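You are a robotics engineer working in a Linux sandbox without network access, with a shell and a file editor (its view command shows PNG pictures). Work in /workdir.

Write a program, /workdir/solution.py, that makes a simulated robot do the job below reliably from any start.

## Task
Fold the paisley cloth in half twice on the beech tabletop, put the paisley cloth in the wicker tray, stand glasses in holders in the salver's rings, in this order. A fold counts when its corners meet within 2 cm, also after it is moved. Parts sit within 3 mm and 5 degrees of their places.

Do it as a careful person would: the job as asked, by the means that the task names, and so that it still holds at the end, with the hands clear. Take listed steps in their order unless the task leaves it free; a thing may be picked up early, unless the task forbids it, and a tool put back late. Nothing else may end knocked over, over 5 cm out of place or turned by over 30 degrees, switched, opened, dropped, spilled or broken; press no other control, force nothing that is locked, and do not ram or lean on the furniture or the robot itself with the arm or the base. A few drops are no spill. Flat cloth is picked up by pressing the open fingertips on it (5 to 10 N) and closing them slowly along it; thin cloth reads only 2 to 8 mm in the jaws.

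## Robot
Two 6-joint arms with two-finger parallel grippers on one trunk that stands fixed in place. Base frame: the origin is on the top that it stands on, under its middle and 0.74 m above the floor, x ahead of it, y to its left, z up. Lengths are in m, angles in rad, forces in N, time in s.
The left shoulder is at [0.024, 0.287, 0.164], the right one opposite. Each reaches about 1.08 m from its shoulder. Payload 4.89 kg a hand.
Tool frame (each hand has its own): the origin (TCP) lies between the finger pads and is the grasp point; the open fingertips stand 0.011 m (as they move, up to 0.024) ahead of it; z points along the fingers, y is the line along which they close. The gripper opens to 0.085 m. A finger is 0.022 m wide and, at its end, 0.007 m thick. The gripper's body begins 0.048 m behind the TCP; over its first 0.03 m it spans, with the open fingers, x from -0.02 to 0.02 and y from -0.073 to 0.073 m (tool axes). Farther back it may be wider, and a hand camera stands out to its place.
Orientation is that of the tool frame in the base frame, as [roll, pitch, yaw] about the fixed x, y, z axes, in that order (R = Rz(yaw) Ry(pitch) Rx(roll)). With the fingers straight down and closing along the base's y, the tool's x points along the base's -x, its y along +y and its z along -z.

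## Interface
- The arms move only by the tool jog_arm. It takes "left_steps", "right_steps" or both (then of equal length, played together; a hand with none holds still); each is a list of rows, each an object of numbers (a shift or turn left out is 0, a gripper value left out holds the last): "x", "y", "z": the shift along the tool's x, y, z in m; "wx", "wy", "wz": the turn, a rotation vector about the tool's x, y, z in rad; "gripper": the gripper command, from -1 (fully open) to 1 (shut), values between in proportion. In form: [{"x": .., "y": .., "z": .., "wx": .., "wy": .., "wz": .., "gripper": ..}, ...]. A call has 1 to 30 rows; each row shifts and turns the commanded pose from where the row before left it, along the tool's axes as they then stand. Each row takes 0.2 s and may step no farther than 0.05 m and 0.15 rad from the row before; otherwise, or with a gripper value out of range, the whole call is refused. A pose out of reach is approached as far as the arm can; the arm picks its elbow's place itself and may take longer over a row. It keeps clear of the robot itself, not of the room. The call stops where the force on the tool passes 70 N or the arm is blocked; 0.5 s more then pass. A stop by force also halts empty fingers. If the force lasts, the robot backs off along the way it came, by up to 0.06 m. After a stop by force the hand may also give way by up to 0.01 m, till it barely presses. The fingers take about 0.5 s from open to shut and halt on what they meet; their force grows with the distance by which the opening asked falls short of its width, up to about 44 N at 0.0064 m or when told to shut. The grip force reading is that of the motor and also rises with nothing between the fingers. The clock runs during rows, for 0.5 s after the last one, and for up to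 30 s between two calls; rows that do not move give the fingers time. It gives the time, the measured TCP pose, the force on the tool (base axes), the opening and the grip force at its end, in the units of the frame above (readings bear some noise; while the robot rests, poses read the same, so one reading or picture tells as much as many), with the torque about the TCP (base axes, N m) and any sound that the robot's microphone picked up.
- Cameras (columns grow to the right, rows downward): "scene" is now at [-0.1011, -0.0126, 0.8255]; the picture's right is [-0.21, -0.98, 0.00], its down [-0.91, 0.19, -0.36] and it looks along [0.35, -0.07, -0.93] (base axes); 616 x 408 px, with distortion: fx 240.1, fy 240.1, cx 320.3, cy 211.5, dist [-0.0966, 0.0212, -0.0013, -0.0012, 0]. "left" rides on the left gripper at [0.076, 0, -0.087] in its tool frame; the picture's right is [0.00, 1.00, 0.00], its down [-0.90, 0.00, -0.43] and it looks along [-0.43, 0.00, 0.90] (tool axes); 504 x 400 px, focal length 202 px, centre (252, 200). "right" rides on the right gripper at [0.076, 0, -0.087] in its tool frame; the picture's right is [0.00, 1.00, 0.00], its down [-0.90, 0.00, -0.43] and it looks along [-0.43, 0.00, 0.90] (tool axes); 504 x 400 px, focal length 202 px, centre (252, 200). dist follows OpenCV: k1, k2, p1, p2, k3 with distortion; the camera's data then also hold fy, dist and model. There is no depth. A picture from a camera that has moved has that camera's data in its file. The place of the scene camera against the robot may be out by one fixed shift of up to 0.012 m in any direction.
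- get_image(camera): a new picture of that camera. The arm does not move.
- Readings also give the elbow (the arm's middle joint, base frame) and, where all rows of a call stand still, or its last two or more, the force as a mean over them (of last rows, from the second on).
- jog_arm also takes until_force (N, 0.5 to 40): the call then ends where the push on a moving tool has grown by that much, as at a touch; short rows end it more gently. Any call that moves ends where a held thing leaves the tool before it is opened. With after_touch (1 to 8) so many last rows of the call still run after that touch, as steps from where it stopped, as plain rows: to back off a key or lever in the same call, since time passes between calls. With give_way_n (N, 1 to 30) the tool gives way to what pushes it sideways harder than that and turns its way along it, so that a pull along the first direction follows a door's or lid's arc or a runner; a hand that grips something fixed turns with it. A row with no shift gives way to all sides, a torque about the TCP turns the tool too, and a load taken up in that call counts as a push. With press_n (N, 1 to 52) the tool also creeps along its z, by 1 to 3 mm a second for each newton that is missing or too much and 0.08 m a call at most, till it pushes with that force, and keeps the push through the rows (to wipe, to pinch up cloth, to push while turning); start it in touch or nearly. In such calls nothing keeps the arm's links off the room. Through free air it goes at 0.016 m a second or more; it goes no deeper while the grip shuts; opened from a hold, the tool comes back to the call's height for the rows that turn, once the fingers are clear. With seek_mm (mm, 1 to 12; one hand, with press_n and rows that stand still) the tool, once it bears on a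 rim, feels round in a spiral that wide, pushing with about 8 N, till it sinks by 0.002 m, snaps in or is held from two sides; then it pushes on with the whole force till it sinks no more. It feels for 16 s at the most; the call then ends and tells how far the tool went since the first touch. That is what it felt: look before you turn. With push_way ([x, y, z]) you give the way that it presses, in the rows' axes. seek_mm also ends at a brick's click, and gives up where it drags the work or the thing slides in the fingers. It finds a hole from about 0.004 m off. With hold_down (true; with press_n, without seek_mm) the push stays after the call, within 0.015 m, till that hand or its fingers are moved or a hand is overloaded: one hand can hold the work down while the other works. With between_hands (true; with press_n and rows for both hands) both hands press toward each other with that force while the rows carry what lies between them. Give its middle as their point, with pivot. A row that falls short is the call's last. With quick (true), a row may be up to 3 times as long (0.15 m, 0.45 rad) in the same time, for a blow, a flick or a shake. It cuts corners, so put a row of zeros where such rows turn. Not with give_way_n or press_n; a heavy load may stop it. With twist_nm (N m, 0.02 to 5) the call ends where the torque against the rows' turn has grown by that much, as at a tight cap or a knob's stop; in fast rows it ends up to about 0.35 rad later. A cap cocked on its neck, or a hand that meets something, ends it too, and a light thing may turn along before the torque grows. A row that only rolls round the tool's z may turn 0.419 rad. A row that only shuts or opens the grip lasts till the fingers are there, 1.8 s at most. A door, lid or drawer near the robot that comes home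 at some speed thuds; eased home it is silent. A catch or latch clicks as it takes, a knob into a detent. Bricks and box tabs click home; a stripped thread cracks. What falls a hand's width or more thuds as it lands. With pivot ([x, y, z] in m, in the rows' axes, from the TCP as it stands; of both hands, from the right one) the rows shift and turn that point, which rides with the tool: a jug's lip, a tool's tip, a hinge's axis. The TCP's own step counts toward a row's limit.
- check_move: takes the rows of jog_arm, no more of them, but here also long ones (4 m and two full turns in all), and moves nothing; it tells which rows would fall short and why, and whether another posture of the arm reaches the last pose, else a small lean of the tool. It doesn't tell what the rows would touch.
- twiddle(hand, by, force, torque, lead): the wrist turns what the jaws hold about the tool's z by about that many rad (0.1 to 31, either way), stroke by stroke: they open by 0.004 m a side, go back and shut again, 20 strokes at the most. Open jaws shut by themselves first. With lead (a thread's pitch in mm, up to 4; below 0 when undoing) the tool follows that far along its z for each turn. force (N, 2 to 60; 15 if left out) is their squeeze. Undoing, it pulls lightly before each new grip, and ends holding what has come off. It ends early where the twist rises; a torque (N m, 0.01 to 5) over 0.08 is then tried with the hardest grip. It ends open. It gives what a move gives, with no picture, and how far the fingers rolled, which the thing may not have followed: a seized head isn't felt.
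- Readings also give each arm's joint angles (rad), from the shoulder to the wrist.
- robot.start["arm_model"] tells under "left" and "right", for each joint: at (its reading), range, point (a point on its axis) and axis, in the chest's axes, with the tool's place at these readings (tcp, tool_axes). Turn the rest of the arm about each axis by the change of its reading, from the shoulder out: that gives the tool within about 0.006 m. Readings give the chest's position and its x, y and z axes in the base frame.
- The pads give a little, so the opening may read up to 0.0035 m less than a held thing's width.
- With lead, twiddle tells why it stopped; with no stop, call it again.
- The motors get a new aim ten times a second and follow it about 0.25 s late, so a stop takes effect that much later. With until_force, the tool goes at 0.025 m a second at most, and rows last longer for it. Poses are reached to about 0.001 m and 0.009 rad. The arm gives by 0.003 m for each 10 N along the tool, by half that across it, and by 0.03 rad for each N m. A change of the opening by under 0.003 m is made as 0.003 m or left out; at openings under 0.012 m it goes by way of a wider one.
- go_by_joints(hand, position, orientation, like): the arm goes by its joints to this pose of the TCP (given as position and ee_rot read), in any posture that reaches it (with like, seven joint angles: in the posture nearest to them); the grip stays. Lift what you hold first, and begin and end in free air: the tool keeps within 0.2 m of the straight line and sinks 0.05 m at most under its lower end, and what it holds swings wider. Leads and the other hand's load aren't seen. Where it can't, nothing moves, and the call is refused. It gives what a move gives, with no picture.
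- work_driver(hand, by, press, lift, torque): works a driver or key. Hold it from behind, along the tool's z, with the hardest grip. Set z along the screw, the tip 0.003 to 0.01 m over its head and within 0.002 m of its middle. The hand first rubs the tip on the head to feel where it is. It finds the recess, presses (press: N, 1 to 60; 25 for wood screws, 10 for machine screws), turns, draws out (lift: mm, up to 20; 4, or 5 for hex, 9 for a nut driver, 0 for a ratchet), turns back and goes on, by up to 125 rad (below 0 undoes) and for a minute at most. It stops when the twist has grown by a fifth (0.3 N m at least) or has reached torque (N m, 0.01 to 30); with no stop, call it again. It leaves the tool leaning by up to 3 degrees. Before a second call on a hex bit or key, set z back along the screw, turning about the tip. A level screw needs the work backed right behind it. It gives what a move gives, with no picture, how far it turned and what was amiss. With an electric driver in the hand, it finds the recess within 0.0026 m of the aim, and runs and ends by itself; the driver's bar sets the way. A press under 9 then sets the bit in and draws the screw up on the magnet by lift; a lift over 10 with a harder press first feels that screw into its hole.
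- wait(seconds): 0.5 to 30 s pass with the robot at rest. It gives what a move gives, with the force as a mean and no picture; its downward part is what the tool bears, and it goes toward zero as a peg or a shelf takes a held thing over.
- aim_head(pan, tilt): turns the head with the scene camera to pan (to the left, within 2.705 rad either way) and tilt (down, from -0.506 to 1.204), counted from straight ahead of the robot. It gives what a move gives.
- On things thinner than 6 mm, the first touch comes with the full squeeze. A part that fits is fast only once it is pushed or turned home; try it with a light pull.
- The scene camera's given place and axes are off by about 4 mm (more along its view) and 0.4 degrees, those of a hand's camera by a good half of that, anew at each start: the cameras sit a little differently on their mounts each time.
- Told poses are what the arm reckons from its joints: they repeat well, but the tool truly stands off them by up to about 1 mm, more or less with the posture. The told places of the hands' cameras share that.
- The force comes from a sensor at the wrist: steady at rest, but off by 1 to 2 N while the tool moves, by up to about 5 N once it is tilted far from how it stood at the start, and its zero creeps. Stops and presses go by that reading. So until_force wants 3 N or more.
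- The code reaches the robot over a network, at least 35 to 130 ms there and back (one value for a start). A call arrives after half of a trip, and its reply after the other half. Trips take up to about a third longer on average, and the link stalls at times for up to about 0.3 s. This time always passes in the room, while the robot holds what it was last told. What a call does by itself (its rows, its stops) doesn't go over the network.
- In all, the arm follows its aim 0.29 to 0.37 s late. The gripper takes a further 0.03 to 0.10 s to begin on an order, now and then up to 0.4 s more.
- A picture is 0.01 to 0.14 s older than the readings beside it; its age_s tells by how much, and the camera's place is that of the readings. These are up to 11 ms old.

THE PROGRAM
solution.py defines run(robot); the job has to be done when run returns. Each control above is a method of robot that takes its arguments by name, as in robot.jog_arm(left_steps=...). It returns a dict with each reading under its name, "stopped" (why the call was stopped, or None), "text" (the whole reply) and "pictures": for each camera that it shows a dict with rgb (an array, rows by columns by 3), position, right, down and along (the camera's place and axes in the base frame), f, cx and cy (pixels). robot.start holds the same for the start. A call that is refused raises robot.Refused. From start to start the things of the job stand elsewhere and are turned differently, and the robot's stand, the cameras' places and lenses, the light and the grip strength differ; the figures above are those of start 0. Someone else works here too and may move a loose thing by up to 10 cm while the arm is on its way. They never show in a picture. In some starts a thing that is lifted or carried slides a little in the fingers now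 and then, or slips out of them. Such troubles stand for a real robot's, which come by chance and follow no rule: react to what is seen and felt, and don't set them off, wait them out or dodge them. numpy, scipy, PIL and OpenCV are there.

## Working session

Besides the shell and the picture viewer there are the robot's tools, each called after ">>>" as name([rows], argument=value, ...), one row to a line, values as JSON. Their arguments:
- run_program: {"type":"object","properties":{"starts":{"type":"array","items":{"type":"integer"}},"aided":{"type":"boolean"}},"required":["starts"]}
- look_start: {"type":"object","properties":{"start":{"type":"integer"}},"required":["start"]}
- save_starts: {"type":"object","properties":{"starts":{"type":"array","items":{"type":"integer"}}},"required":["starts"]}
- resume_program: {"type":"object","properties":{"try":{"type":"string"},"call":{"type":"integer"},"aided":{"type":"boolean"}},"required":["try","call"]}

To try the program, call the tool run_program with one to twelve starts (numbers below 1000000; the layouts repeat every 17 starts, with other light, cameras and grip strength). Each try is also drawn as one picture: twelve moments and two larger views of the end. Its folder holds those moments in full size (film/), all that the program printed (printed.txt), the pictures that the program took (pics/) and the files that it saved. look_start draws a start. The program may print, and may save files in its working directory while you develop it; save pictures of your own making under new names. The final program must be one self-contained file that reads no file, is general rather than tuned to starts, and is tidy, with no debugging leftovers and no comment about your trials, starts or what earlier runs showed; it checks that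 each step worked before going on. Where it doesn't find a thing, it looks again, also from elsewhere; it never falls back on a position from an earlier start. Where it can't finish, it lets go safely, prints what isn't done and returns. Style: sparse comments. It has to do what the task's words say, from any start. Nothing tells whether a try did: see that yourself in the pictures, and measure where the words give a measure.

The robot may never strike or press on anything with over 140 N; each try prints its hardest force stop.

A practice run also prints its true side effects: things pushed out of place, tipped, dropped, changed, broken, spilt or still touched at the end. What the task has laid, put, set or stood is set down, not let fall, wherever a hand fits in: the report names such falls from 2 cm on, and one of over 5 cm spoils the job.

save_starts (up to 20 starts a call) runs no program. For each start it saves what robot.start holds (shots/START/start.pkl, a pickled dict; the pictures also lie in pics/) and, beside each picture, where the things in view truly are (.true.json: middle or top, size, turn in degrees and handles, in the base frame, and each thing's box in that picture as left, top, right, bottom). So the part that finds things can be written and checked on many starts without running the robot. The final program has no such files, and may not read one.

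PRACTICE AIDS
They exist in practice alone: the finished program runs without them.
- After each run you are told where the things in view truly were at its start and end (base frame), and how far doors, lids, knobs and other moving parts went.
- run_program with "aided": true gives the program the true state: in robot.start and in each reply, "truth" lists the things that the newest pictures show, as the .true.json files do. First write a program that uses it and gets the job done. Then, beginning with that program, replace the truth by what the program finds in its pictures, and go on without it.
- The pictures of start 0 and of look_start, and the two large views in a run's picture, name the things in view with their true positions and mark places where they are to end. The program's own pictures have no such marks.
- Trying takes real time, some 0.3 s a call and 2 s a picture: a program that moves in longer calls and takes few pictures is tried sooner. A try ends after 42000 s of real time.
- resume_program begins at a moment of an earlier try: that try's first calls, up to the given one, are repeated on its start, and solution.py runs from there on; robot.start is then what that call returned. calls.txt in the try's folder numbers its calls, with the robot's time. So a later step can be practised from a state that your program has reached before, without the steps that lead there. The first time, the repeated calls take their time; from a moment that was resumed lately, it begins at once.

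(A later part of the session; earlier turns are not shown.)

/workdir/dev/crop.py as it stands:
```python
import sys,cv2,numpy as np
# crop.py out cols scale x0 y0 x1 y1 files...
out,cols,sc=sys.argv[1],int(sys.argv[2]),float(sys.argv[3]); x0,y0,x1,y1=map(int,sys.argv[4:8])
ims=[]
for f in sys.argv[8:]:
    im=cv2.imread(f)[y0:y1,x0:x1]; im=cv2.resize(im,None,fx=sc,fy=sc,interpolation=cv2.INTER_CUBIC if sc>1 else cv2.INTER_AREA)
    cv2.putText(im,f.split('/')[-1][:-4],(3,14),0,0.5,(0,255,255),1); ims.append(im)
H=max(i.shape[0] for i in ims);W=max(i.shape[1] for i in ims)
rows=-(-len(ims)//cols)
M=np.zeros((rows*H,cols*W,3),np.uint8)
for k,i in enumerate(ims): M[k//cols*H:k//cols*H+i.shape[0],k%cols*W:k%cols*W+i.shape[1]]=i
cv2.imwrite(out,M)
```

>>> run_program(starts=[3,4,5,6,7,13], aided=true)

```text
start 3: the program ran to its end; ended at 75 s after 35 calls; force stops 0; side effects: none; picture: runs/010_start3/film.png
truly, at the start (base frame, m): paisley cloth middle [0.398, 0.133, 0.001], its own corners [[0.413, -0.125, 0.001], [0.642, 0.071, 0.001], [0.383, 0.38, 0.001], [0.154, 0.183, 0.001]], 100% lying open; beech tabletop top [0.212, 0.141, 0.0], turned -45.0 degrees; bread tray top [0.66, 0.312, 0.005], turned 33.0 degrees; tea salver middle [0.282, -0.232, 0.006], turned 46.0 degrees; silver glass holder middle [0.138, -0.156, 0.029], turned 42.0 degrees; ruby glass middle [0.076, -0.087, 0.047], turned 42.0 degrees; silver glass holder middle [0.194, -0.106, 0.029], turned 42.0 degrees; ruby glass middle [0.132, -0.037, 0.047], turned 42.0 degrees; silver glass holder middle [0.25, -0.056, 0.029], turned 42.0 degrees; ruby glass middle [0.188, 0.013, 0.047], turned 42.0 degrees; wicker tray middle [0.66, 0.312, 0.018], turned 33.0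 degrees
truly, at the end (base frame, m): paisley cloth middle [0.672, 0.3, 0.014], its own corners [[0.646, 0.185, 0.008], [0.663, 0.195, 0.01], [0.643, 0.195, 0.006], [0.641, 0.195, 0.008]], 23% lying open; beech tabletop top [0.212, 0.141, 0.0], turned -45.0 degrees; bread tray top [0.66, 0.312, 0.005], turned 33.0 degrees; tea salver middle [0.282, -0.232, 0.006], turned 46.0 degrees; silver glass holder middle [0.138, -0.156, 0.029], turned 42.0 degrees; ruby glass middle [0.076, -0.087, 0.047], turned 42.0 degrees; silver glass holder middle [0.194, -0.106, 0.029], turned 42.0 degrees; ruby glass middle [0.132, -0.037, 0.047], turned 42.0 degrees; silver glass holder middle [0.25, -0.056, 0.029], turned 42.0 degrees; ruby glass middle [0.188, 0.013, 0.047], turned 42.0 degrees; wicker tray middle [0.66, 0.312, 0.018], turned 33.0 degrees
truly, parts that move: green gift box right front ear turns from 90 (shut) to 0 (open) degrees: -0 at the start, -0 to -0 on the way, -0 at the end; green gift box front wall turns from 90 (shut) to 0 (open) degrees: 0 at the start, 0 to 0 on the way, 0 at the end; green gift box right inner wall turns from 90 (shut) to 0 (open) degrees: 0 at the start, 0 to 0 on the way, 0 at the end; green gift box right wall top turns from 90 (shut) to 0 (open) degrees: 0 at the start, 0 to 0 on the way, 0 at the end; green gift box right outer wall turns from 90 (shut) to 0 (open) degrees: -0 at the start, -0 to -0 on the way, -0 at the end
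pinch [0.0226, 0.0225] 9.0 [0.0023, 0.0032]
w [0.0023, 0.0032] tips [483, 481]
fold1 490 -400 12|474 -399 1|520 0 1|523 -3 12
slid 492 -474 11|475 -475 -3|489 -73 1|492 -76 12
clamp 0.0027 [6.8, -5.1, -1.5] [0.138, 1.077, 0.0, 0.984, 1.038, 0.724, -1.143]
clamped 494 -472 17|474 -476 8|489 -75 1|493 -78 12
carried 501 -77 31|482 -90 45|489 -75 1|494 -78 10
fold2 503 -70 2|484 -70 6|489 -75 1|496 -78 2
slid 465 -479 -9|462 -465 5|459 -466 -9|456 -473 -6
clamp 0.0044 [5.8, -5.6, 0.8] [0.099, 0.983, 0.0, 1.176, 1.11, 0.756, -1.178]
clamped 462 -484 3|460 -467 13|458 -472 0|455 -477 4
hang 711 -343 187|737 -355 206|715 -326 167|718 -337 184
laid 597 -328 40|624 -329 44|598 -318 23|602 -317 31
tray 588 -326 8|607 -331 10|593 -317 6|591 -315 8

start 4: the program ran to its end; ended at 73 s after 35 calls; force stops 0; side effects: none; picture: runs/010_start4/film.png
truly, at the start (base frame, m): paisley cloth middle [0.328, 0.078, 0.001], its own corners [[0.35, -0.18, 0.001], [0.574, 0.022, 0.001], [0.308, 0.324, 0.001], [0.084, 0.122, 0.001]], 100% lying open; beech tabletop top [0.141, 0.071, 0.0], turned -45.0 degrees; bread tray top [0.594, 0.212, 0.005], turned 43.0 degrees; tea salver middle [0.217, -0.307, 0.006], turned 43.0 degrees; silver glass holder middle [0.062, -0.239, 0.029], turned 45.0 degrees; ruby glass middle [-0.003, -0.173, 0.047], turned 45.0 degrees; silver glass holder middle [0.115, -0.186, 0.029], turned 45.0 degrees; ruby glass middle [0.05, -0.12, 0.047], turned 45.0 degrees; silver glass holder middle [0.168, -0.133, 0.029], turned 45.0 degrees; ruby glass middle [0.103, -0.067, 0.047], turned 45.0 degrees; wicker tray middle [0.594, 0.212, 0.018], turned 43.0 degrees
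truly, at the end (base frame, m): paisley cloth middle [0.609, 0.2, 0.013], its own corners [[0.602, 0.083, 0.008], [0.617, 0.096, 0.011], [0.605, 0.094, 0.006], [0.601, 0.092, 0.007]], 23% lying open; beech tabletop top [0.141, 0.071, 0.0], turned -45.0 degrees; bread tray top [0.594, 0.212, 0.005], turned 43.0 degrees; tea salver middle [0.217, -0.307, 0.006], turned 43.0 degrees; silver glass holder middle [0.062, -0.239, 0.029], turned 45.0 degrees; ruby glass middle [-0.003, -0.173, 0.047], turned 45.0 degrees; silver glass holder middle [0.115, -0.186, 0.029], turned 45.0 degrees; ruby glass middle [0.05, -0.12, 0.047], turned 45.0 degrees; silver glass holder middle [0.168, -0.133, 0.029], turned 45.0 degrees; ruby glass middle [0.103, -0.067, 0.047], turned 45.0 degrees; wicker tray middle [0.594, 0.212, 0.018], turned 43.0 degrees
truly, parts that move: green gift box front wall turns from 90 (shut) to 0 (open) degrees: 0 at the start, 0 to 0 on the way, 0 at the end; green gift box right front ear turns from 90 (shut) to 0 (open) degrees: -0 at the start, -0 to -0 on the way, -0 at the end; green gift box right inner wall turns from 90 (shut) to 0 (open) degrees: 0 at the start, 0 to 0 on the way, 0 at the end; green gift box right wall top turns from 90 (shut) to 0 (open) degrees: 0 at the start, 0 to 0 on the way, 0 at the end; green gift box right outer wall turns from 90 (shut) to 0 (open) degrees: -0 at the start, -0 to -0 on the way, -0 at the end
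pinch [0.022, 0.0222] 6.2 [0.0024, 0.0024]
w [0.0024, 0.0024] tips [393, 389]
fold1 407 -387 17|396 -387 1|427 14 1|435 5 12
slid 408 -474 17|397 -474 -2|404 -72 1|413 -81 12
clamp 0.0033 [4.5, -8.4, -3.4] [0.054, 0.901, 0.0, 1.346, 1.183, 0.798, -1.201]
clamped 411 -476 14|396 -477 3|404 -74 1|412 -83 12
SHORT right 0.0093  , tilt: [-0.319, 1.197]
carried 416 -76 22|403 -99 56|404 -74 1|414 -83 10
SHORT right 0.0778  , tilt: [-0.319, 1.197]
fold2 424 -76 1|408 -76 6|404 -74 1|415 -83 1
slid 379 -481 -5|378 -467 4|381 -463 -1|372 -474 -3
clamp 0.0053 [3.8, -5.7, 0.0] [0.021, 0.85, 0.0, 1.452, 1.218, 0.826, -1.229]
clamped 376 -486 6|377 -470 10|380 -467 0|372 -477 5
hang 615 -366 202|643 -368 214|606 -327 168|614 -346 185
laid 499 -366 46|523 -363 46|497 -360 18|506 -361 40
tray 484 -367 8|504 -368 11|494 -361 6|490 -360 7

start 5: the program ran to its end; ended at 74 s after 35 calls; force stops 0; side effects: none; picture: runs/010_start5/film.png
truly, at the start (base frame, m): paisley cloth middle [0.353, 0.098, 0.001], its own corners [[0.414, -0.153, 0.001], [0.604, 0.081, 0.001], [0.295, 0.339, 0.001], [0.105, 0.105, 0.001]], 100% lying open; beech tabletop top [0.177, 0.106, 0.0], turned -45.0 degrees; bread tray top [0.633, 0.243, 0.005], turned 44.0 degrees; tea salver middle [0.255, -0.26, 0.006], turned 42.0 degrees; silver glass holder middle [0.097, -0.203, 0.029], turned 45.0 degrees; ruby glass middle [0.032, -0.138, 0.047], turned 45.0 degrees; silver glass holder middle [0.15, -0.15, 0.029], turned 45.0 degrees; ruby glass middle [0.085, -0.085, 0.047], turned 45.0 degrees; silver glass holder middle [0.203, -0.097, 0.029], turned 45.0 degrees; ruby glass middle [0.138, -0.032, 0.047], turned 45.0 degrees; wicker tray middle [0.633, 0.243,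 0.018], turned 44.0 degrees
truly, at the end (base frame, m): paisley cloth middle [0.646, 0.233, 0.015], its own corners [[0.656, 0.12, 0.006], [0.661, 0.133, 0.011], [0.647, 0.126, 0.006], [0.644, 0.126, 0.007]], 22% lying open; beech tabletop top [0.177, 0.106, 0.0], turned -45.0 degrees; bread tray top [0.633, 0.243, 0.005], turned 44.0 degrees; tea salver middle [0.255, -0.26, 0.006], turned 42.0 degrees; silver glass holder middle [0.097, -0.203, 0.029], turned 45.0 degrees; ruby glass middle [0.032, -0.138, 0.047], turned 45.0 degrees; silver glass holder middle [0.15, -0.15, 0.029], turned 45.0 degrees; ruby glass middle [0.085, -0.085, 0.047], turned 45.0 degrees; silver glass holder middle [0.203, -0.097, 0.029], turned 45.0 degrees; ruby glass middle [0.138, -0.032, 0.047], turned 45.0 degrees; wicker tray middle [0.633, 0.243, 0.018], turned 44.0 degrees
truly, parts that move: green gift box front wall turns from 90 (shut) to 0 (open) degrees: 0 at the start, 0 to 0 on the way, 0 at the end; green gift box right front ear turns from 90 (shut) to 0 (open) degrees: -0 at the start, -0 to -0 on the way, -0 at the end; green gift box right inner wall turns from 90 (shut) to 0 (open) degrees: 0 at the start, 0 to 0 on the way, 0 at the end; green gift box right wall top turns from 90 (shut) to 0 (open) degrees: 0 at the start, 0 to 0 on the way, 0 at the end; green gift box right outer wall turns from 90 (shut) to 0 (open) degrees: -0 at the start, -0 to -0 on the way, -0 at the end
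pinch [0.022, 0.0227] 8.7 [0.0024, 0.0024]
w [0.0024, 0.0024] tips [396, 392]
fold1 478 -371 14|470 -370 1|428 30 1|434 21 15
slid 467 -470 6|455 -468 -2|454 -65 1|460 -75 15
clamp 0.0027 [4.5, -3.5, -1.3] [0.112, 1.084, 0.0, 1.014, 0.946, 0.714, -1.248]
clamped 468 -470 12|455 -468 6|454 -65 1|460 -75 15
carried 464 -71 32|451 -79 37|454 -65 1|463 -74 6
fold2 464 -62 1|450 -66 5|454 -65 1|463 -74 2
slid 453 -470 -2|445 -459 4|450 -460 0|441 -471 -1
clamp 0.0051 [6.3, -3.7, -2.4] [0.08, 1.014, 0.0, 1.164, 1.005, 0.742, -1.274]
clamped 453 -475 7|444 -464 8|450 -464 0|441 -474 7
hang 668 -369 192|687 -371 194|658 -342 167|668 -354 184
laid 560 -379 40|570 -372 32|551 -370 19|562 -368 38
tray 549 -379 6|561 -373 11|547 -368 6|544 -366 7

start 6: the program ran to its end; ended at 90 s after 35 calls; force stops 0; side effects: none; picture: runs/010_start6/film.png
truly, at the start (base frame, m): paisley cloth middle [0.325, 0.076, 0.001], its own corners [[0.377, -0.178, 0.001], [0.575, 0.05, 0.001], [0.274, 0.318, 0.001], [0.077, 0.09, 0.001]], 100% lying open; beech tabletop top [0.141, 0.071, 0.0], turned -45.0 degrees; bread tray top [0.599, 0.249, 0.005], turned 44.0 degrees; tea salver middle [0.243, -0.269, 0.006], turned 49.0 degrees; silver glass holder middle [0.062, -0.239, 0.029], turned 45.0 degrees; ruby glass middle [-0.003, -0.173, 0.047], turned 45.0 degrees; silver glass holder middle [0.115, -0.186, 0.029], turned 45.0 degrees; ruby glass middle [0.05, -0.12, 0.047], turned 45.0 degrees; silver glass holder middle [0.168, -0.133, 0.029], turned 45.0 degrees; ruby glass middle [0.103, -0.067, 0.047], turned 45.0 degrees; wicker tray middle [0.599, 0.249, 0.018], turned 44.0 degrees
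truly, at the end (base frame, m): paisley cloth middle [0.604, 0.241, 0.015], its own corners [[0.634, 0.128, 0.006], [0.626, 0.139, 0.012], [0.614, 0.137, 0.006], [0.611, 0.136, 0.007]], 22% lying open; beech tabletop top [0.141, 0.071, 0.0], turned -45.0 degrees; bread tray top [0.599, 0.249, 0.005], turned 44.0 degrees; tea salver middle [0.243, -0.269, 0.006], turned 49.0 degrees; silver glass holder middle [0.062, -0.239, 0.029], turned 45.0 degrees; ruby glass middle [-0.003, -0.173, 0.047], turned 45.0 degrees; silver glass holder middle [0.115, -0.186, 0.029], turned 45.0 degrees; ruby glass middle [0.05, -0.12, 0.047], turned 45.0 degrees; silver glass holder middle [0.168, -0.133, 0.029], turned 45.0 degrees; ruby glass middle [0.103, -0.067, 0.047], turned 45.0 degrees; wicker tray middle [0.599, 0.249, 0.018], turned 44.0 degrees
truly, parts that move: green gift box front wall turns from 90 (shut) to 0 (open) degrees: 0 at the start, 0 to 0 on the way, 0 at the end; green gift box right front ear turns from 90 (shut) to 0 (open) degrees: -0 at the start, -0 to -0 on the way, -0 at the end; green gift box right inner wall turns from 90 (shut) to 0 (open) degrees: 0 at the start, 0 to 0 on the way, 0 at the end; green gift box right wall top turns from 90 (shut) to 0 (open) degrees: 0 at the start, 0 to 0 on the way, 0 at the end; green gift box right outer wall turns from 90 (shut) to 0 (open) degrees: -0 at the start, -0 to -0 on the way, -0 at the end
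pinch [0.0221, 0.0227] 24.5 [0.0024, 0.0024]
w [0.0024, 0.0024] tips [367, 364]
fold1 434 -371 11|425 -371 1|400 30 1|408 21 10
slid 437 -477 -11|424 -474 -14|423 -76 1|431 -86 10
clamp 0.0024 [4.9, -5.0, -0.8] [0.103, 0.923, 0.0, 1.257, 1.251, 0.792, -1.087]
clamped 435 -479 25|426 -474 5|423 -79 1|431 -90 10
carried 431 -83 40|426 -102 44|423 -79 1|431 -89 6
SHORT right 0.0692  , tilt: [-0.323, 1.192]
fold2 429 -66 1|424 -77 6|423 -79 1|433 -89 2
slid 457 -455 0|442 -456 7|445 -451 1|438 -463 2
clamp 0.0048 [4.0, -1.7, 1.9] [0.096, 0.908, 0.0, 1.286, 1.251, 0.794, -1.101]
clamped 457 -458 1|442 -457 16|445 -455 1|437 -465 7
hang 667 -354 181|677 -342 199|660 -337 172|662 -335 185
laid 541 -353 19|556 -342 38|533 -337 15|537 -335 25
tray 539 -358 6|541 -344 12|531 -337 6|528 -336 7

start 7: the program ran to its end; ended at 90 s after 35 calls; force stops 0; side effects: none; picture: runs/010_start7/film.png
truly, at the start (base frame, m): paisley cloth middle [0.331, 0.088, 0.001], its own corners [[0.379, -0.167, 0.001], [0.581, 0.058, 0.001], [0.285, 0.331, 0.001], [0.083, 0.107, 0.001]], 100% lying open; beech tabletop top [0.141, 0.071, 0.0], turned -45.0 degrees; bread tray top [0.584, 0.254, 0.005], turned 35.0 degrees; tea salver middle [0.205, -0.276, 0.006], turned 45.0 degrees; silver glass holder middle [0.062, -0.239, 0.029], turned 45.0 degrees; ruby glass middle [-0.003, -0.173, 0.047], turned 45.0 degrees; silver glass holder middle [0.115, -0.186, 0.029], turned 45.0 degrees; ruby glass middle [0.05, -0.12, 0.047], turned 45.0 degrees; silver glass holder middle [0.168, -0.133, 0.029], turned 45.0 degrees; ruby glass middle [0.103, -0.067, 0.047], turned 45.0 degrees; wicker tray middle [0.584, 0.254, 0.018], turned 35.0 degrees
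truly, at the end (base frame, m): paisley cloth middle [0.593, 0.246, 0.014], its own corners [[0.581, 0.131, 0.007], [0.594, 0.143, 0.011], [0.593, 0.137, 0.006], [0.579, 0.131, 0.006]], 23% lying open; beech tabletop top [0.141, 0.071, 0.0], turned -45.0 degrees; bread tray top [0.584, 0.254, 0.005], turned 35.0 degrees; tea salver middle [0.205, -0.276, 0.006], turned 45.0 degrees; silver glass holder middle [0.062, -0.239, 0.029], turned 45.0 degrees; ruby glass middle [-0.003, -0.173, 0.047], turned 45.0 degrees; silver glass holder middle [0.115, -0.186, 0.029], turned 45.0 degrees; ruby glass middle [0.05, -0.12, 0.047], turned 45.0 degrees; silver glass holder middle [0.168, -0.133, 0.029], turned 45.0 degrees; ruby glass middle [0.103, -0.067, 0.047], turned 45.0 degrees; wicker tray middle [0.584, 0.254, 0.018], turned 35.0 degrees
truly, parts that move: green gift box front wall turns from 90 (shut) to 0 (open) degrees: 0 at the start, 0 to 0 on the way, 0 at the end; green gift box right front ear turns from 90 (shut) to 0 (open) degrees: -0 at the start, -0 to -0 on the way, -0 at the end; green gift box right inner wall turns from 90 (shut) to 0 (open) degrees: 0 at the start, 0 to 0 on the way, 0 at the end; green gift box right wall top turns from 90 (shut) to 0 (open) degrees: 0 at the start, 0 to 0 on the way, 0 at the end; green gift box right outer wall turns from 90 (shut) to 0 (open) degrees: -0 at the start, -0 to -0 on the way, -0 at the end
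pinch [0.0223, 0.0224] 23.8 [0.0022, 0.0022]
w [0.0022, 0.0022] tips [384, 376]
fold1 438 -367 11|425 -370 1|416 33 1|419 28 13
slid 439 -469 6|425 -470 -2|428 -67 1|431 -72 12
clamp 0.003 [3.9, -3.4, 6.0] [0.07, 0.925, 0.0, 1.293, 1.154, 0.785, -1.196]
clamped 440 -470 7|424 -472 1|428 -69 1|431 -74 13
SHORT right 0.0136  , tilt: [-0.281, 1.197]
carried 429 -72 14|421 -81 40|428 -69 1|434 -74 8
SHORT right 0.0762  , tilt: [-0.281, 1.197]
fold2 433 -71 2|420 -74 11|428 -69 1|435 -74 1
slid 412 -472 -4|405 -462 6|415 -465 -4|410 -471 -5
clamp 0.0041 [1.7, -1.8, 7.5] [0.054, 0.897, 0.0, 1.349, 1.175, 0.796, -1.21]
clamped 409 -476 6|404 -464 13|414 -470 0|409 -475 4
hang 634 -336 207|651 -338 202|631 -338 184|630 -334 200
laid 518 -317 45|533 -317 37|522 -324 25|520 -320 41
tray 503 -318 7|521 -319 11|516 -322 6|502 -317 6

start 13: the program ran to its end; ended at 83 s after 35 calls; force stops 0; side effects: none; picture: runs/010_start13/film.png
truly, at the start (base frame, m): paisley cloth middle [0.398, 0.139, 0.001], its own corners [[0.461, -0.112, 0.001], [0.65, 0.123, 0.001], [0.338, 0.379, 0.001], [0.15, 0.144, 0.001]], 100% lying open; beech tabletop top [0.212, 0.141, 0.0], turned -45.0 degrees; bread tray top [0.668, 0.293, 0.005], turned 46.0 degrees; tea salver middle [0.28, -0.238, 0.006], turned 46.0 degrees; silver glass holder middle [0.144, -0.15, 0.029], turned 44.0 degrees; ruby glass middle [0.08, -0.083, 0.047], turned 44.0 degrees; silver glass holder middle [0.198, -0.097, 0.029], turned 44.0 degrees; ruby glass middle [0.134, -0.031, 0.047], turned 44.0 degrees; silver glass holder middle [0.252, -0.045, 0.029], turned 44.0 degrees; ruby glass middle [0.188, 0.021, 0.047], turned 44.0 degrees; wicker tray middle [0.668, 0.293, 0.018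], turned 46.0 degrees
truly, at the end (base frame, m): paisley cloth middle [0.688, 0.289, 0.019], its own corners [[0.688, 0.256, 0.009], [0.659, 0.323, 0.009], [0.556, 0.25, 0.008], [0.689, 0.246, 0.006]], 29% lying open; beech tabletop top [0.212, 0.141, 0.0], turned -45.0 degrees; bread tray top [0.668, 0.293, 0.005], turned 46.0 degrees; tea salver middle [0.28, -0.238, 0.006], turned 46.0 degrees; silver glass holder middle [0.144, -0.15, 0.029], turned 44.0 degrees; ruby glass middle [0.08, -0.083, 0.047], turned 44.0 degrees; silver glass holder middle [0.198, -0.097, 0.029], turned 44.0 degrees; ruby glass middle [0.134, -0.031, 0.047], turned 44.0 degrees; silver glass holder middle [0.252, -0.045, 0.029], turned 44.0 degrees; ruby glass middle [0.188, 0.021, 0.047], turned 44.0 degrees; wicker tray middle [0.668, 0.293, 0.018], turned 46.0 degrees
truly, parts that move: green gift box right front ear turns from 90 (shut) to 0 (open) degrees: -0 at the start, -0 to -0 on the way, -0 at the end; green gift box right inner wall turns from 90 (shut) to 0 (open) degrees: 0 at the start, 0 to 0 on the way, 0 at the end; green gift box right wall top turns from 90 (shut) to 0 (open) degrees: 0 at the start, 0 to 0 on the way, 0 at the end; green gift box right outer wall turns from 90 (shut) to 0 (open) degrees: -0 at the start, -0 to -0 on the way, -0 at the end; green gift box front wall turns from 90 (shut) to 0 (open) degrees: 0 at the start, 0 to 0 on the way, 0 at the end
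pinch [0.0222, 0.0226] 13.7 [0.0025, 0.0025]
w [0.0025, 0.0025] tips [456, 450]
fold1 537 -373 9|525 -373 1|489 28 1|495 20 15
slid 525 -474 -2|513 -472 -5|514 -70 1|519 -79 15
SHORT right 0.1102  , tilt: [0.454, 1.211]
SHORT right 0.0052  , tilt: [0.454, 1.211]
clamp 0.0 [6.5, -12.9, 7.6] [0.164, 1.267, 0.0, 0.632, 0.754, 0.665, -1.225]
clamped 527 -466 -5|514 -460 -9|514 -70 1|519 -79 15
SHORT right 0.0063  , tilt: [0.454, 1.211]
carried 527 -470 -3|513 -468 -5|514 -70 1|519 -79 15
fold2 527 -470 -3|513 -468 -5|514 -70 1|519 -79 15
slid 390 -472 -110|378 -450 -96|563 -209 1|563 -221 22
SHORT right 0.0054  , tilt: [0.454, 1.211]
clamp 0.002 [10.9, -12.0, -0.9] [0.101, 1.065, 0.0, 1.052, 0.958, 0.73, -1.257]
clamped 412 -449 -76|402 -438 -62|563 -209 1|563 -221 22
hang 770 -319 113|699 -239 8|572 -217 8|665 -313 6
laid 710 -288 25|695 -238 8|570 -216 8|660 -313 6
tray 668 -305 9|694 -238 9|570 -216 8|661 -313 6
```

```bash
cd /workdir; python3 dev/crop.py dev/a.png 8 0.6 70 50 440 320 $(for s in 3 4 5 6 7 13; do ls runs/010_start$s/pics/*t.png | tail -n +3; done)
```

```text
(no output)
```

View /workdir/dev/a.png

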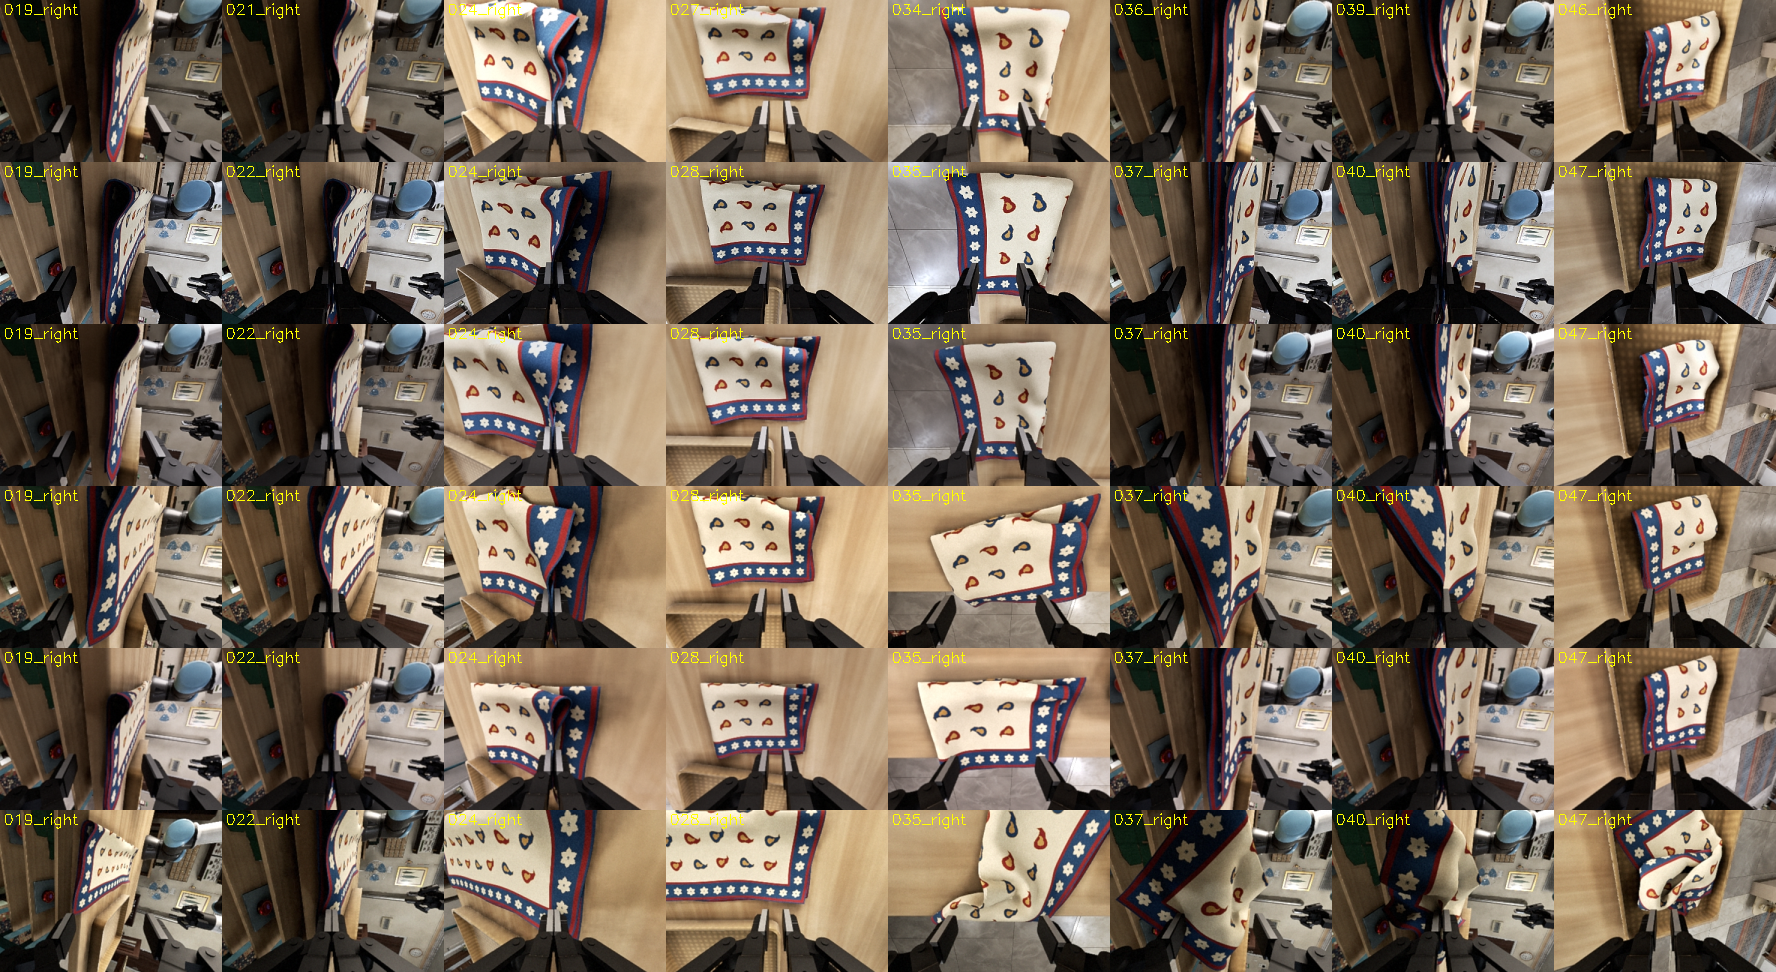

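```bash
cd /workdir && ls && cat dev/lib0.py && cat dev/e.py
```

```text
__pycache__
dev
pics
runs
shots
solution.py
start0
import numpy as np, time
from scipy.spatial.transform import Rotation as Rot
np.set_printoptions(suppress=True, precision=4, linewidth=160)
Z = np.array([0, 0, 1.0])
def unit(v): return np.asarray(v, float) / np.linalg.norm(v)
def rot(axis, a): return Rot.from_rotvec(unit(axis) * a).as_matrix()
def down(yaw):
    c, s = np.cos(yaw), np.sin(yaw)
    return np.array([[c, s, 0], [s, -c, 0], [0, 0, -1.0]])
def hd(v): return np.arctan2(v[1], v[0])
def grip(w): return float(np.clip(1 - 2 * w / 0.085, -1, 1))
KEYS = ('x', 'y', 'z', 'wx', 'wy', 'wz')
class Bot:
    def __init__(s, robot):
        s.r = robot; s.last = robot.start
    def pose(s, h):
        return np.array(s.last[h+'_position']), Rot.from_euler('xyz', s.last[h+'_ee_rot']).as_matrix()
    def jog(s, **k):
        s.last = s.r.jog_arm(**k)
        if s.last['stopped']: print('STOP', s.last['stopped'])
        return s.last
    def path(s, ways, step=0.045, turn=0.14, **kw):
        cur = {h: s.pose(h) for h in ways}; rows = {h: [] for h in ways}
        for k in range(len(next(iter(ways.values())))):
            n = 1
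            for h in ways:
                p, R = ways[h][k][:2]
                n = max(n, np.ceil(np.linalg.norm(p-cur[h][0])/step), np.ceil(Rot.from_matrix(cur[h][1].T@R).magnitude()/turn))
            for h in ways:
                p, R = ways[h][k][:2]; p0, R0 = cur[h]
                w = Rot.from_matrix(R0.T @ R).as_rotvec()
                for i in range(int(n)):
                    d = (R0 @ Rot.from_rotvec(w*i/n).as_matrix()).T @ (p-p0)/n
                    rows[h].append(dict(zip(KEYS, map(float, [*d, *(w/n)]))))
                    if len(ways[h][k]) > 2: rows[h][-1]['gripper'] = grip(ways[h][k][2])
                cur[h] = (np.array(p, float), R)
        for i in range(0, len(rows[h]), 30):
            if s.jog(**{h+'_steps': rows[h][i:i+30] for h in ways}, **kw)['stopped']: return
        for h in ways:
            e = np.linalg.norm(s.pose(h)[0]-cur[h][0])
            if e > 0.005 and 'press_n' not in kw: print('SHORT', h, round(e,4), s.last['text'].split('time:')[0][:300], s.last['text'].split('head pan')[-1][:300])
    def move(s, h, p, R=None, w=None, **kw):
        if R is None: R = s.pose(h)[1]
        s.path({h: [(np.array(p, float), R) + (() if w is None else (w,))]}, **kw)
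    def st(s, h, tag=''):
        L = s.last
        print(tag, h, 't', L['time'], 'p', L[h+'_position'], 'F', L[h+'_force'], 'w', L[h+'_grip_width'], 'gf', L[h+'_finger_force'])
    def things(s, name):
        t = s.last['truth']
        if isinstance(t, dict): t = t['things']
        return [x for x in t if x['name'] == name]
    def corners(s):
        return np.array(s.things('paisley cloth')[0]['own_corners'])
    def pic(s, c):
        r = s.r.get_image(camera=c)
        if 'truth' in r: s.last = dict(s.last, truth=r['truth'])
        return r['pictures'][c]

import pickle
def which(robot):
    key = {0:0.5408,1:0.5545,2:0.6435,3:0.6349,4:0.5612,5:0.5485,6:0.5448,7:0.558,8:0.537,9:0.555,10:0.5659,11:0.543,12:0.6051,13:0.5303,14:0.6206,15:0.5313,16:0.5606}
    return min(key, key=lambda k: abs(key[k]-robot.start['left_position'][0]))
HS = ('left', 'right')
def tipoff(w): return np.interp(w, [0, 0.02, 0.04, 0.06, 0.085], [0.0245, 0.0242, 0.0228, 0.019, 0.011])
def pinch2(b, P, Rs, w, F=7, z=0.005):
    b.path({h: [(np.r_[P[h][:2], 0.10], Rs[h], w), (np.r_[P[h][:2], z+0.011*abs(Rs[h][2,0])]-tipoff(w)*Rs[h][:,2], Rs[h], w)] for h in P})
    n = int(round(w/0.005))
    b.jog(**{h+'_steps': [{}]*4 for h in P}, press_n=F)
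    z0 = [b.last[h+'_position'][2] for h in P]; t0 = b.last['time']
    b.jog(**{h+'_steps': [{'gripper': grip(w*(1-(i+1)/n))} for i in range(n)]+[{}] for h in P}, press_n=F)
    print('pinch', z0, round(b.last['time']-t0, 1), [b.last[h+'_grip_width'] for h in P])
def rel(b, tag, d, s):
    c = b.corners(); print(tag, '|'.join(' '.join(map(str, r)) for r in np.round(1000*np.c_[c@d, c@s, c[:, 2]]).astype(int)))
def carry(b, E, Rs, d, tilt, hz=0.40, z1=0.010):
    ax = np.cross(Z, d); ways = {h: [] for h in E}
    for h in E:
        p, R = b.pose(h); a = (p+0.024*R[:,2])*[1,1,0]; e = E[h]*[1,1,0]; L = np.linalg.norm(e-a)
        for s in np.linspace(0, 1, 17)[1:]:
            R = rot(ax, np.radians(tilt)*s) @ Rs[h]
            ways[h].append((a + (e-a)*s + (0.002 + (z1-0.002)*s + L*hz*np.sin(np.pi*s)+0.011*abs(R[2,0]))*Z - 0.024*R[:, 2], R))
    b.path(ways)
    print('w', [b.last[h+'_grip_width'] for h in E], 'tips', [int(1000*(b.pose(h)[0]+0.024*b.pose(h)[1][:,2])@d) for h in E])
def release(b, Rs, d, w, sweep):
    b.path({h: [(*b.pose(h), w)] for h in Rs})
    b.path({h: [(b.pose(h)[0]+0.004*Z+sweep*d, b.pose(h)[1]), (b.pose(h)[0]+0.05*Z+sweep*d, b.pose(h)[1]), (b.pose(h)[0]+0.08*Z, Rs[h])] for h in Rs}, step=0.025)


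U = unit([1, 1, 0]); V = unit([-1, 1, 0]); EDGE = -0.44
def flat(p): return np.array([p[0], p[1], 0.0])
def tip(p, R): return (p-0.0245*R[:, 2], R)
def slide(b, h, p, yaw, q, yaw2, w, F, z):
    R = down(yaw)
    b.path({h: [(flat(p)+0.09*Z, R, w), (flat(p)+(tipoff(w)+z)*Z, R, w)]})
    b.jog(**{h+'_steps': [{}]*5}, press_n=F)
    z = b.pose(h)[0][2]
    b.path({h: [(flat(p+(q-p)*s)+z*Z, down(yaw+(yaw2-yaw)*s)) for s in (0.5, 1)]}, step=0.015, turn=0.1, press_n=F)
    b.move(h, b.pose(h)[0]+0.07*Z)
def clamp(b, uu, th):
    R = rot(U, np.radians(th))@down(hd(-U)); T = uu*U+(EDGE-0.005)*V
    b.path({'right': [(*tip(T-0.09*V+0.08*Z, R), 0.07), (*tip(T-0.07*V-0.003*Z, R), 0.07), tip(T-0.003*Z, R)]})
    b.pic('right')
    b.path({'right': [(*tip(T+0.002*Z, R), 0.03), (*tip(T+0.003*Z, R), 0.0), tip(T+0.003*Z, R)]})
    print('clamp', b.last['right_grip_width'], b.last['right_force'], b.last['right_joint angles']); b.pic('right')
    return T, R
def run(robot):
    b = Bot(robot); k = which(robot)
    w, ce = 0.046, 0.015
    F, over, th, off2, tl = {3: (4, .035, 70, .04, 35), 4: (7, .035, 70, .055, 35), 5: (4, .03, 75, .04, 25), 6: (3, .04, 65, .04, 35), 7: (5, .03, 70, .07, 35), 13: (5, .035, 75, .03, 35)}[k]
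    c = b.corners(); u = unit(c[1]-c[0]); v = unit(c[3]-c[0])
    d = u; src = dict(right=0, left=3); dst = dict(right=1, left=2); ins = dict(right=v, left=-v)
    R0 = dict(right=down(hd(-v)), left=down(hd(v)))
    Rs = {h: rot(v, -0.04)@R0[h] for h in HS}
    P = lambda h: b.corners()[src[h]] + 0.02*ins[h] + ce*d
    b.path({h: [(np.r_[P(h)[:2], 0.2], Rs[h])] for h in HS})
    hs = HS
    for _ in range(3):
        pinch2(b, {h: P(h) for h in hs}, Rs, w)
        hs = [h for h in HS if b.last[h+'_grip_width'] < 0.0012]
        if not hs: break
        b.path({h: [(b.pose(h)[0]+0.04*Z, Rs[h])] for h in hs})
    c = b.corners()
    E = {h: c[dst[h]] + 0.014*ins[h] - (ce+w/2-0.008)*d for h in HS}
    carry(b, E, Rs, d, 25, z1=0.012)
    release(b, R0, d, 0.025, 0.015); rel(b, 'fold1', U, V)
    b.move('left', [0.45, 0.45, 0.25])
    c = b.corners(); e = flat(c[0]+c[1])/2; v = unit(flat(c[2]+c[3])/2-e); u = np.cross(v, Z)
    p = e-0.07*u+0.085*v; ue = min(e@U, robot.start['truth'][-1]['centre']@U-0.16)
    slide(b, 'right', p, hd(-v), (ue-0.07)*U+(EDGE-over+0.085)*V, hd(-v)+np.arctan2(v@U, v@V), 0.07, F, 0.008); rel(b, 'slid', U, V)
    T, R = clamp(b, ue-off2, th); rel(b, 'clamped', U, V)
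    c = b.corners(); e = flat(c[2]+c[3])/2-off2*U-(over-0.008)*V; L = np.linalg.norm(e-T)
    b.path({'right': [tip(T+(e-T)*s+(0.003+0.014*s+0.42*L*np.sin(np.pi*s))*Z, rot(U, -np.radians(th+tl)*s)@R) for s in np.linspace(0, 1, 19)[1:]]})
    rel(b, 'carried', U, V); b.pic('right')
    p, R = b.pose('right')
    b.path({'right': [(p, R, 0.014), (p+0.035*V+0.005*Z, R), (p+0.05*V+0.06*Z, R)]}, step=0.02)
    b.move('right', p+0.10*Z-0.05*V, down(hd(-U)))
    rel(b, 'fold2', U, V); b.pic('right')
    c = b.corners(); m = flat(c.mean(0))-0.075*U-0.095*V
    q = (ue-0.12)*U+(EDGE-over+0.075)*V
    slide(b, 'right', m+0.01*U, hd(-V), q-0.01*V, hd(-V)-np.pi/2, 0.04, F, 0.014) if k in (3, 4, 5) else slide(b, 'right', m+0.01*U, hd(-U), q-0.01*V, hd(-U)-np.pi/2, 0.08, F, 0.014)
    rel(b, 'slid', U, V); b.pic('right')
    c = b.corners(); oc = 0.065
    T, R = clamp(b, c.mean(0)@U-oc, th); rel(b, 'clamped', U, V)
    t = [x for x in robot.start['truth'] if x['name'] == 'wicker tray'][0]
    C = flat(t['centre']); a = np.radians(t['yaw']); tu = np.array([np.cos(a), np.sin(a), 0]); tv = np.cross(Z, tu)
    lean = lambda x: rot(tv, -np.radians(x))@down(hd(tv))
    l = 0.125; e = C-(0.1-oc)*tv-0.04*tu
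    b.path({'right': [tip(T+0.06*Z, rot(U, -0.3)@R), tip(T+0.19*Z+0.08*V, rot(U, -0.5)@R), tip(e+0.20*Z-0.05*tu, lean(45)), tip(e+0.19*Z+l*tu, lean(50))]}, step=0.03)
    rel(b, 'hang', U, V); b.pic('scene')
    b.path({'right': [tip(e+(l+0.01)*Z+l*tu, lean(50)), tip(e+(0.55*l+0.02)*Z+0.45*l*tu, lean(35)), tip(e+0.018*Z, lean(25))]}, step=0.02)
    rel(b, 'laid', U, V); p, R = b.pose('right')
    b.path({'right': [(p, R, 0.014), (p-0.015*tu+0.015*Z, R), (p-0.04*tu+0.10*Z, R)]}, step=0.02); rel(b, 'tray', U, V); b.pic('right')
```

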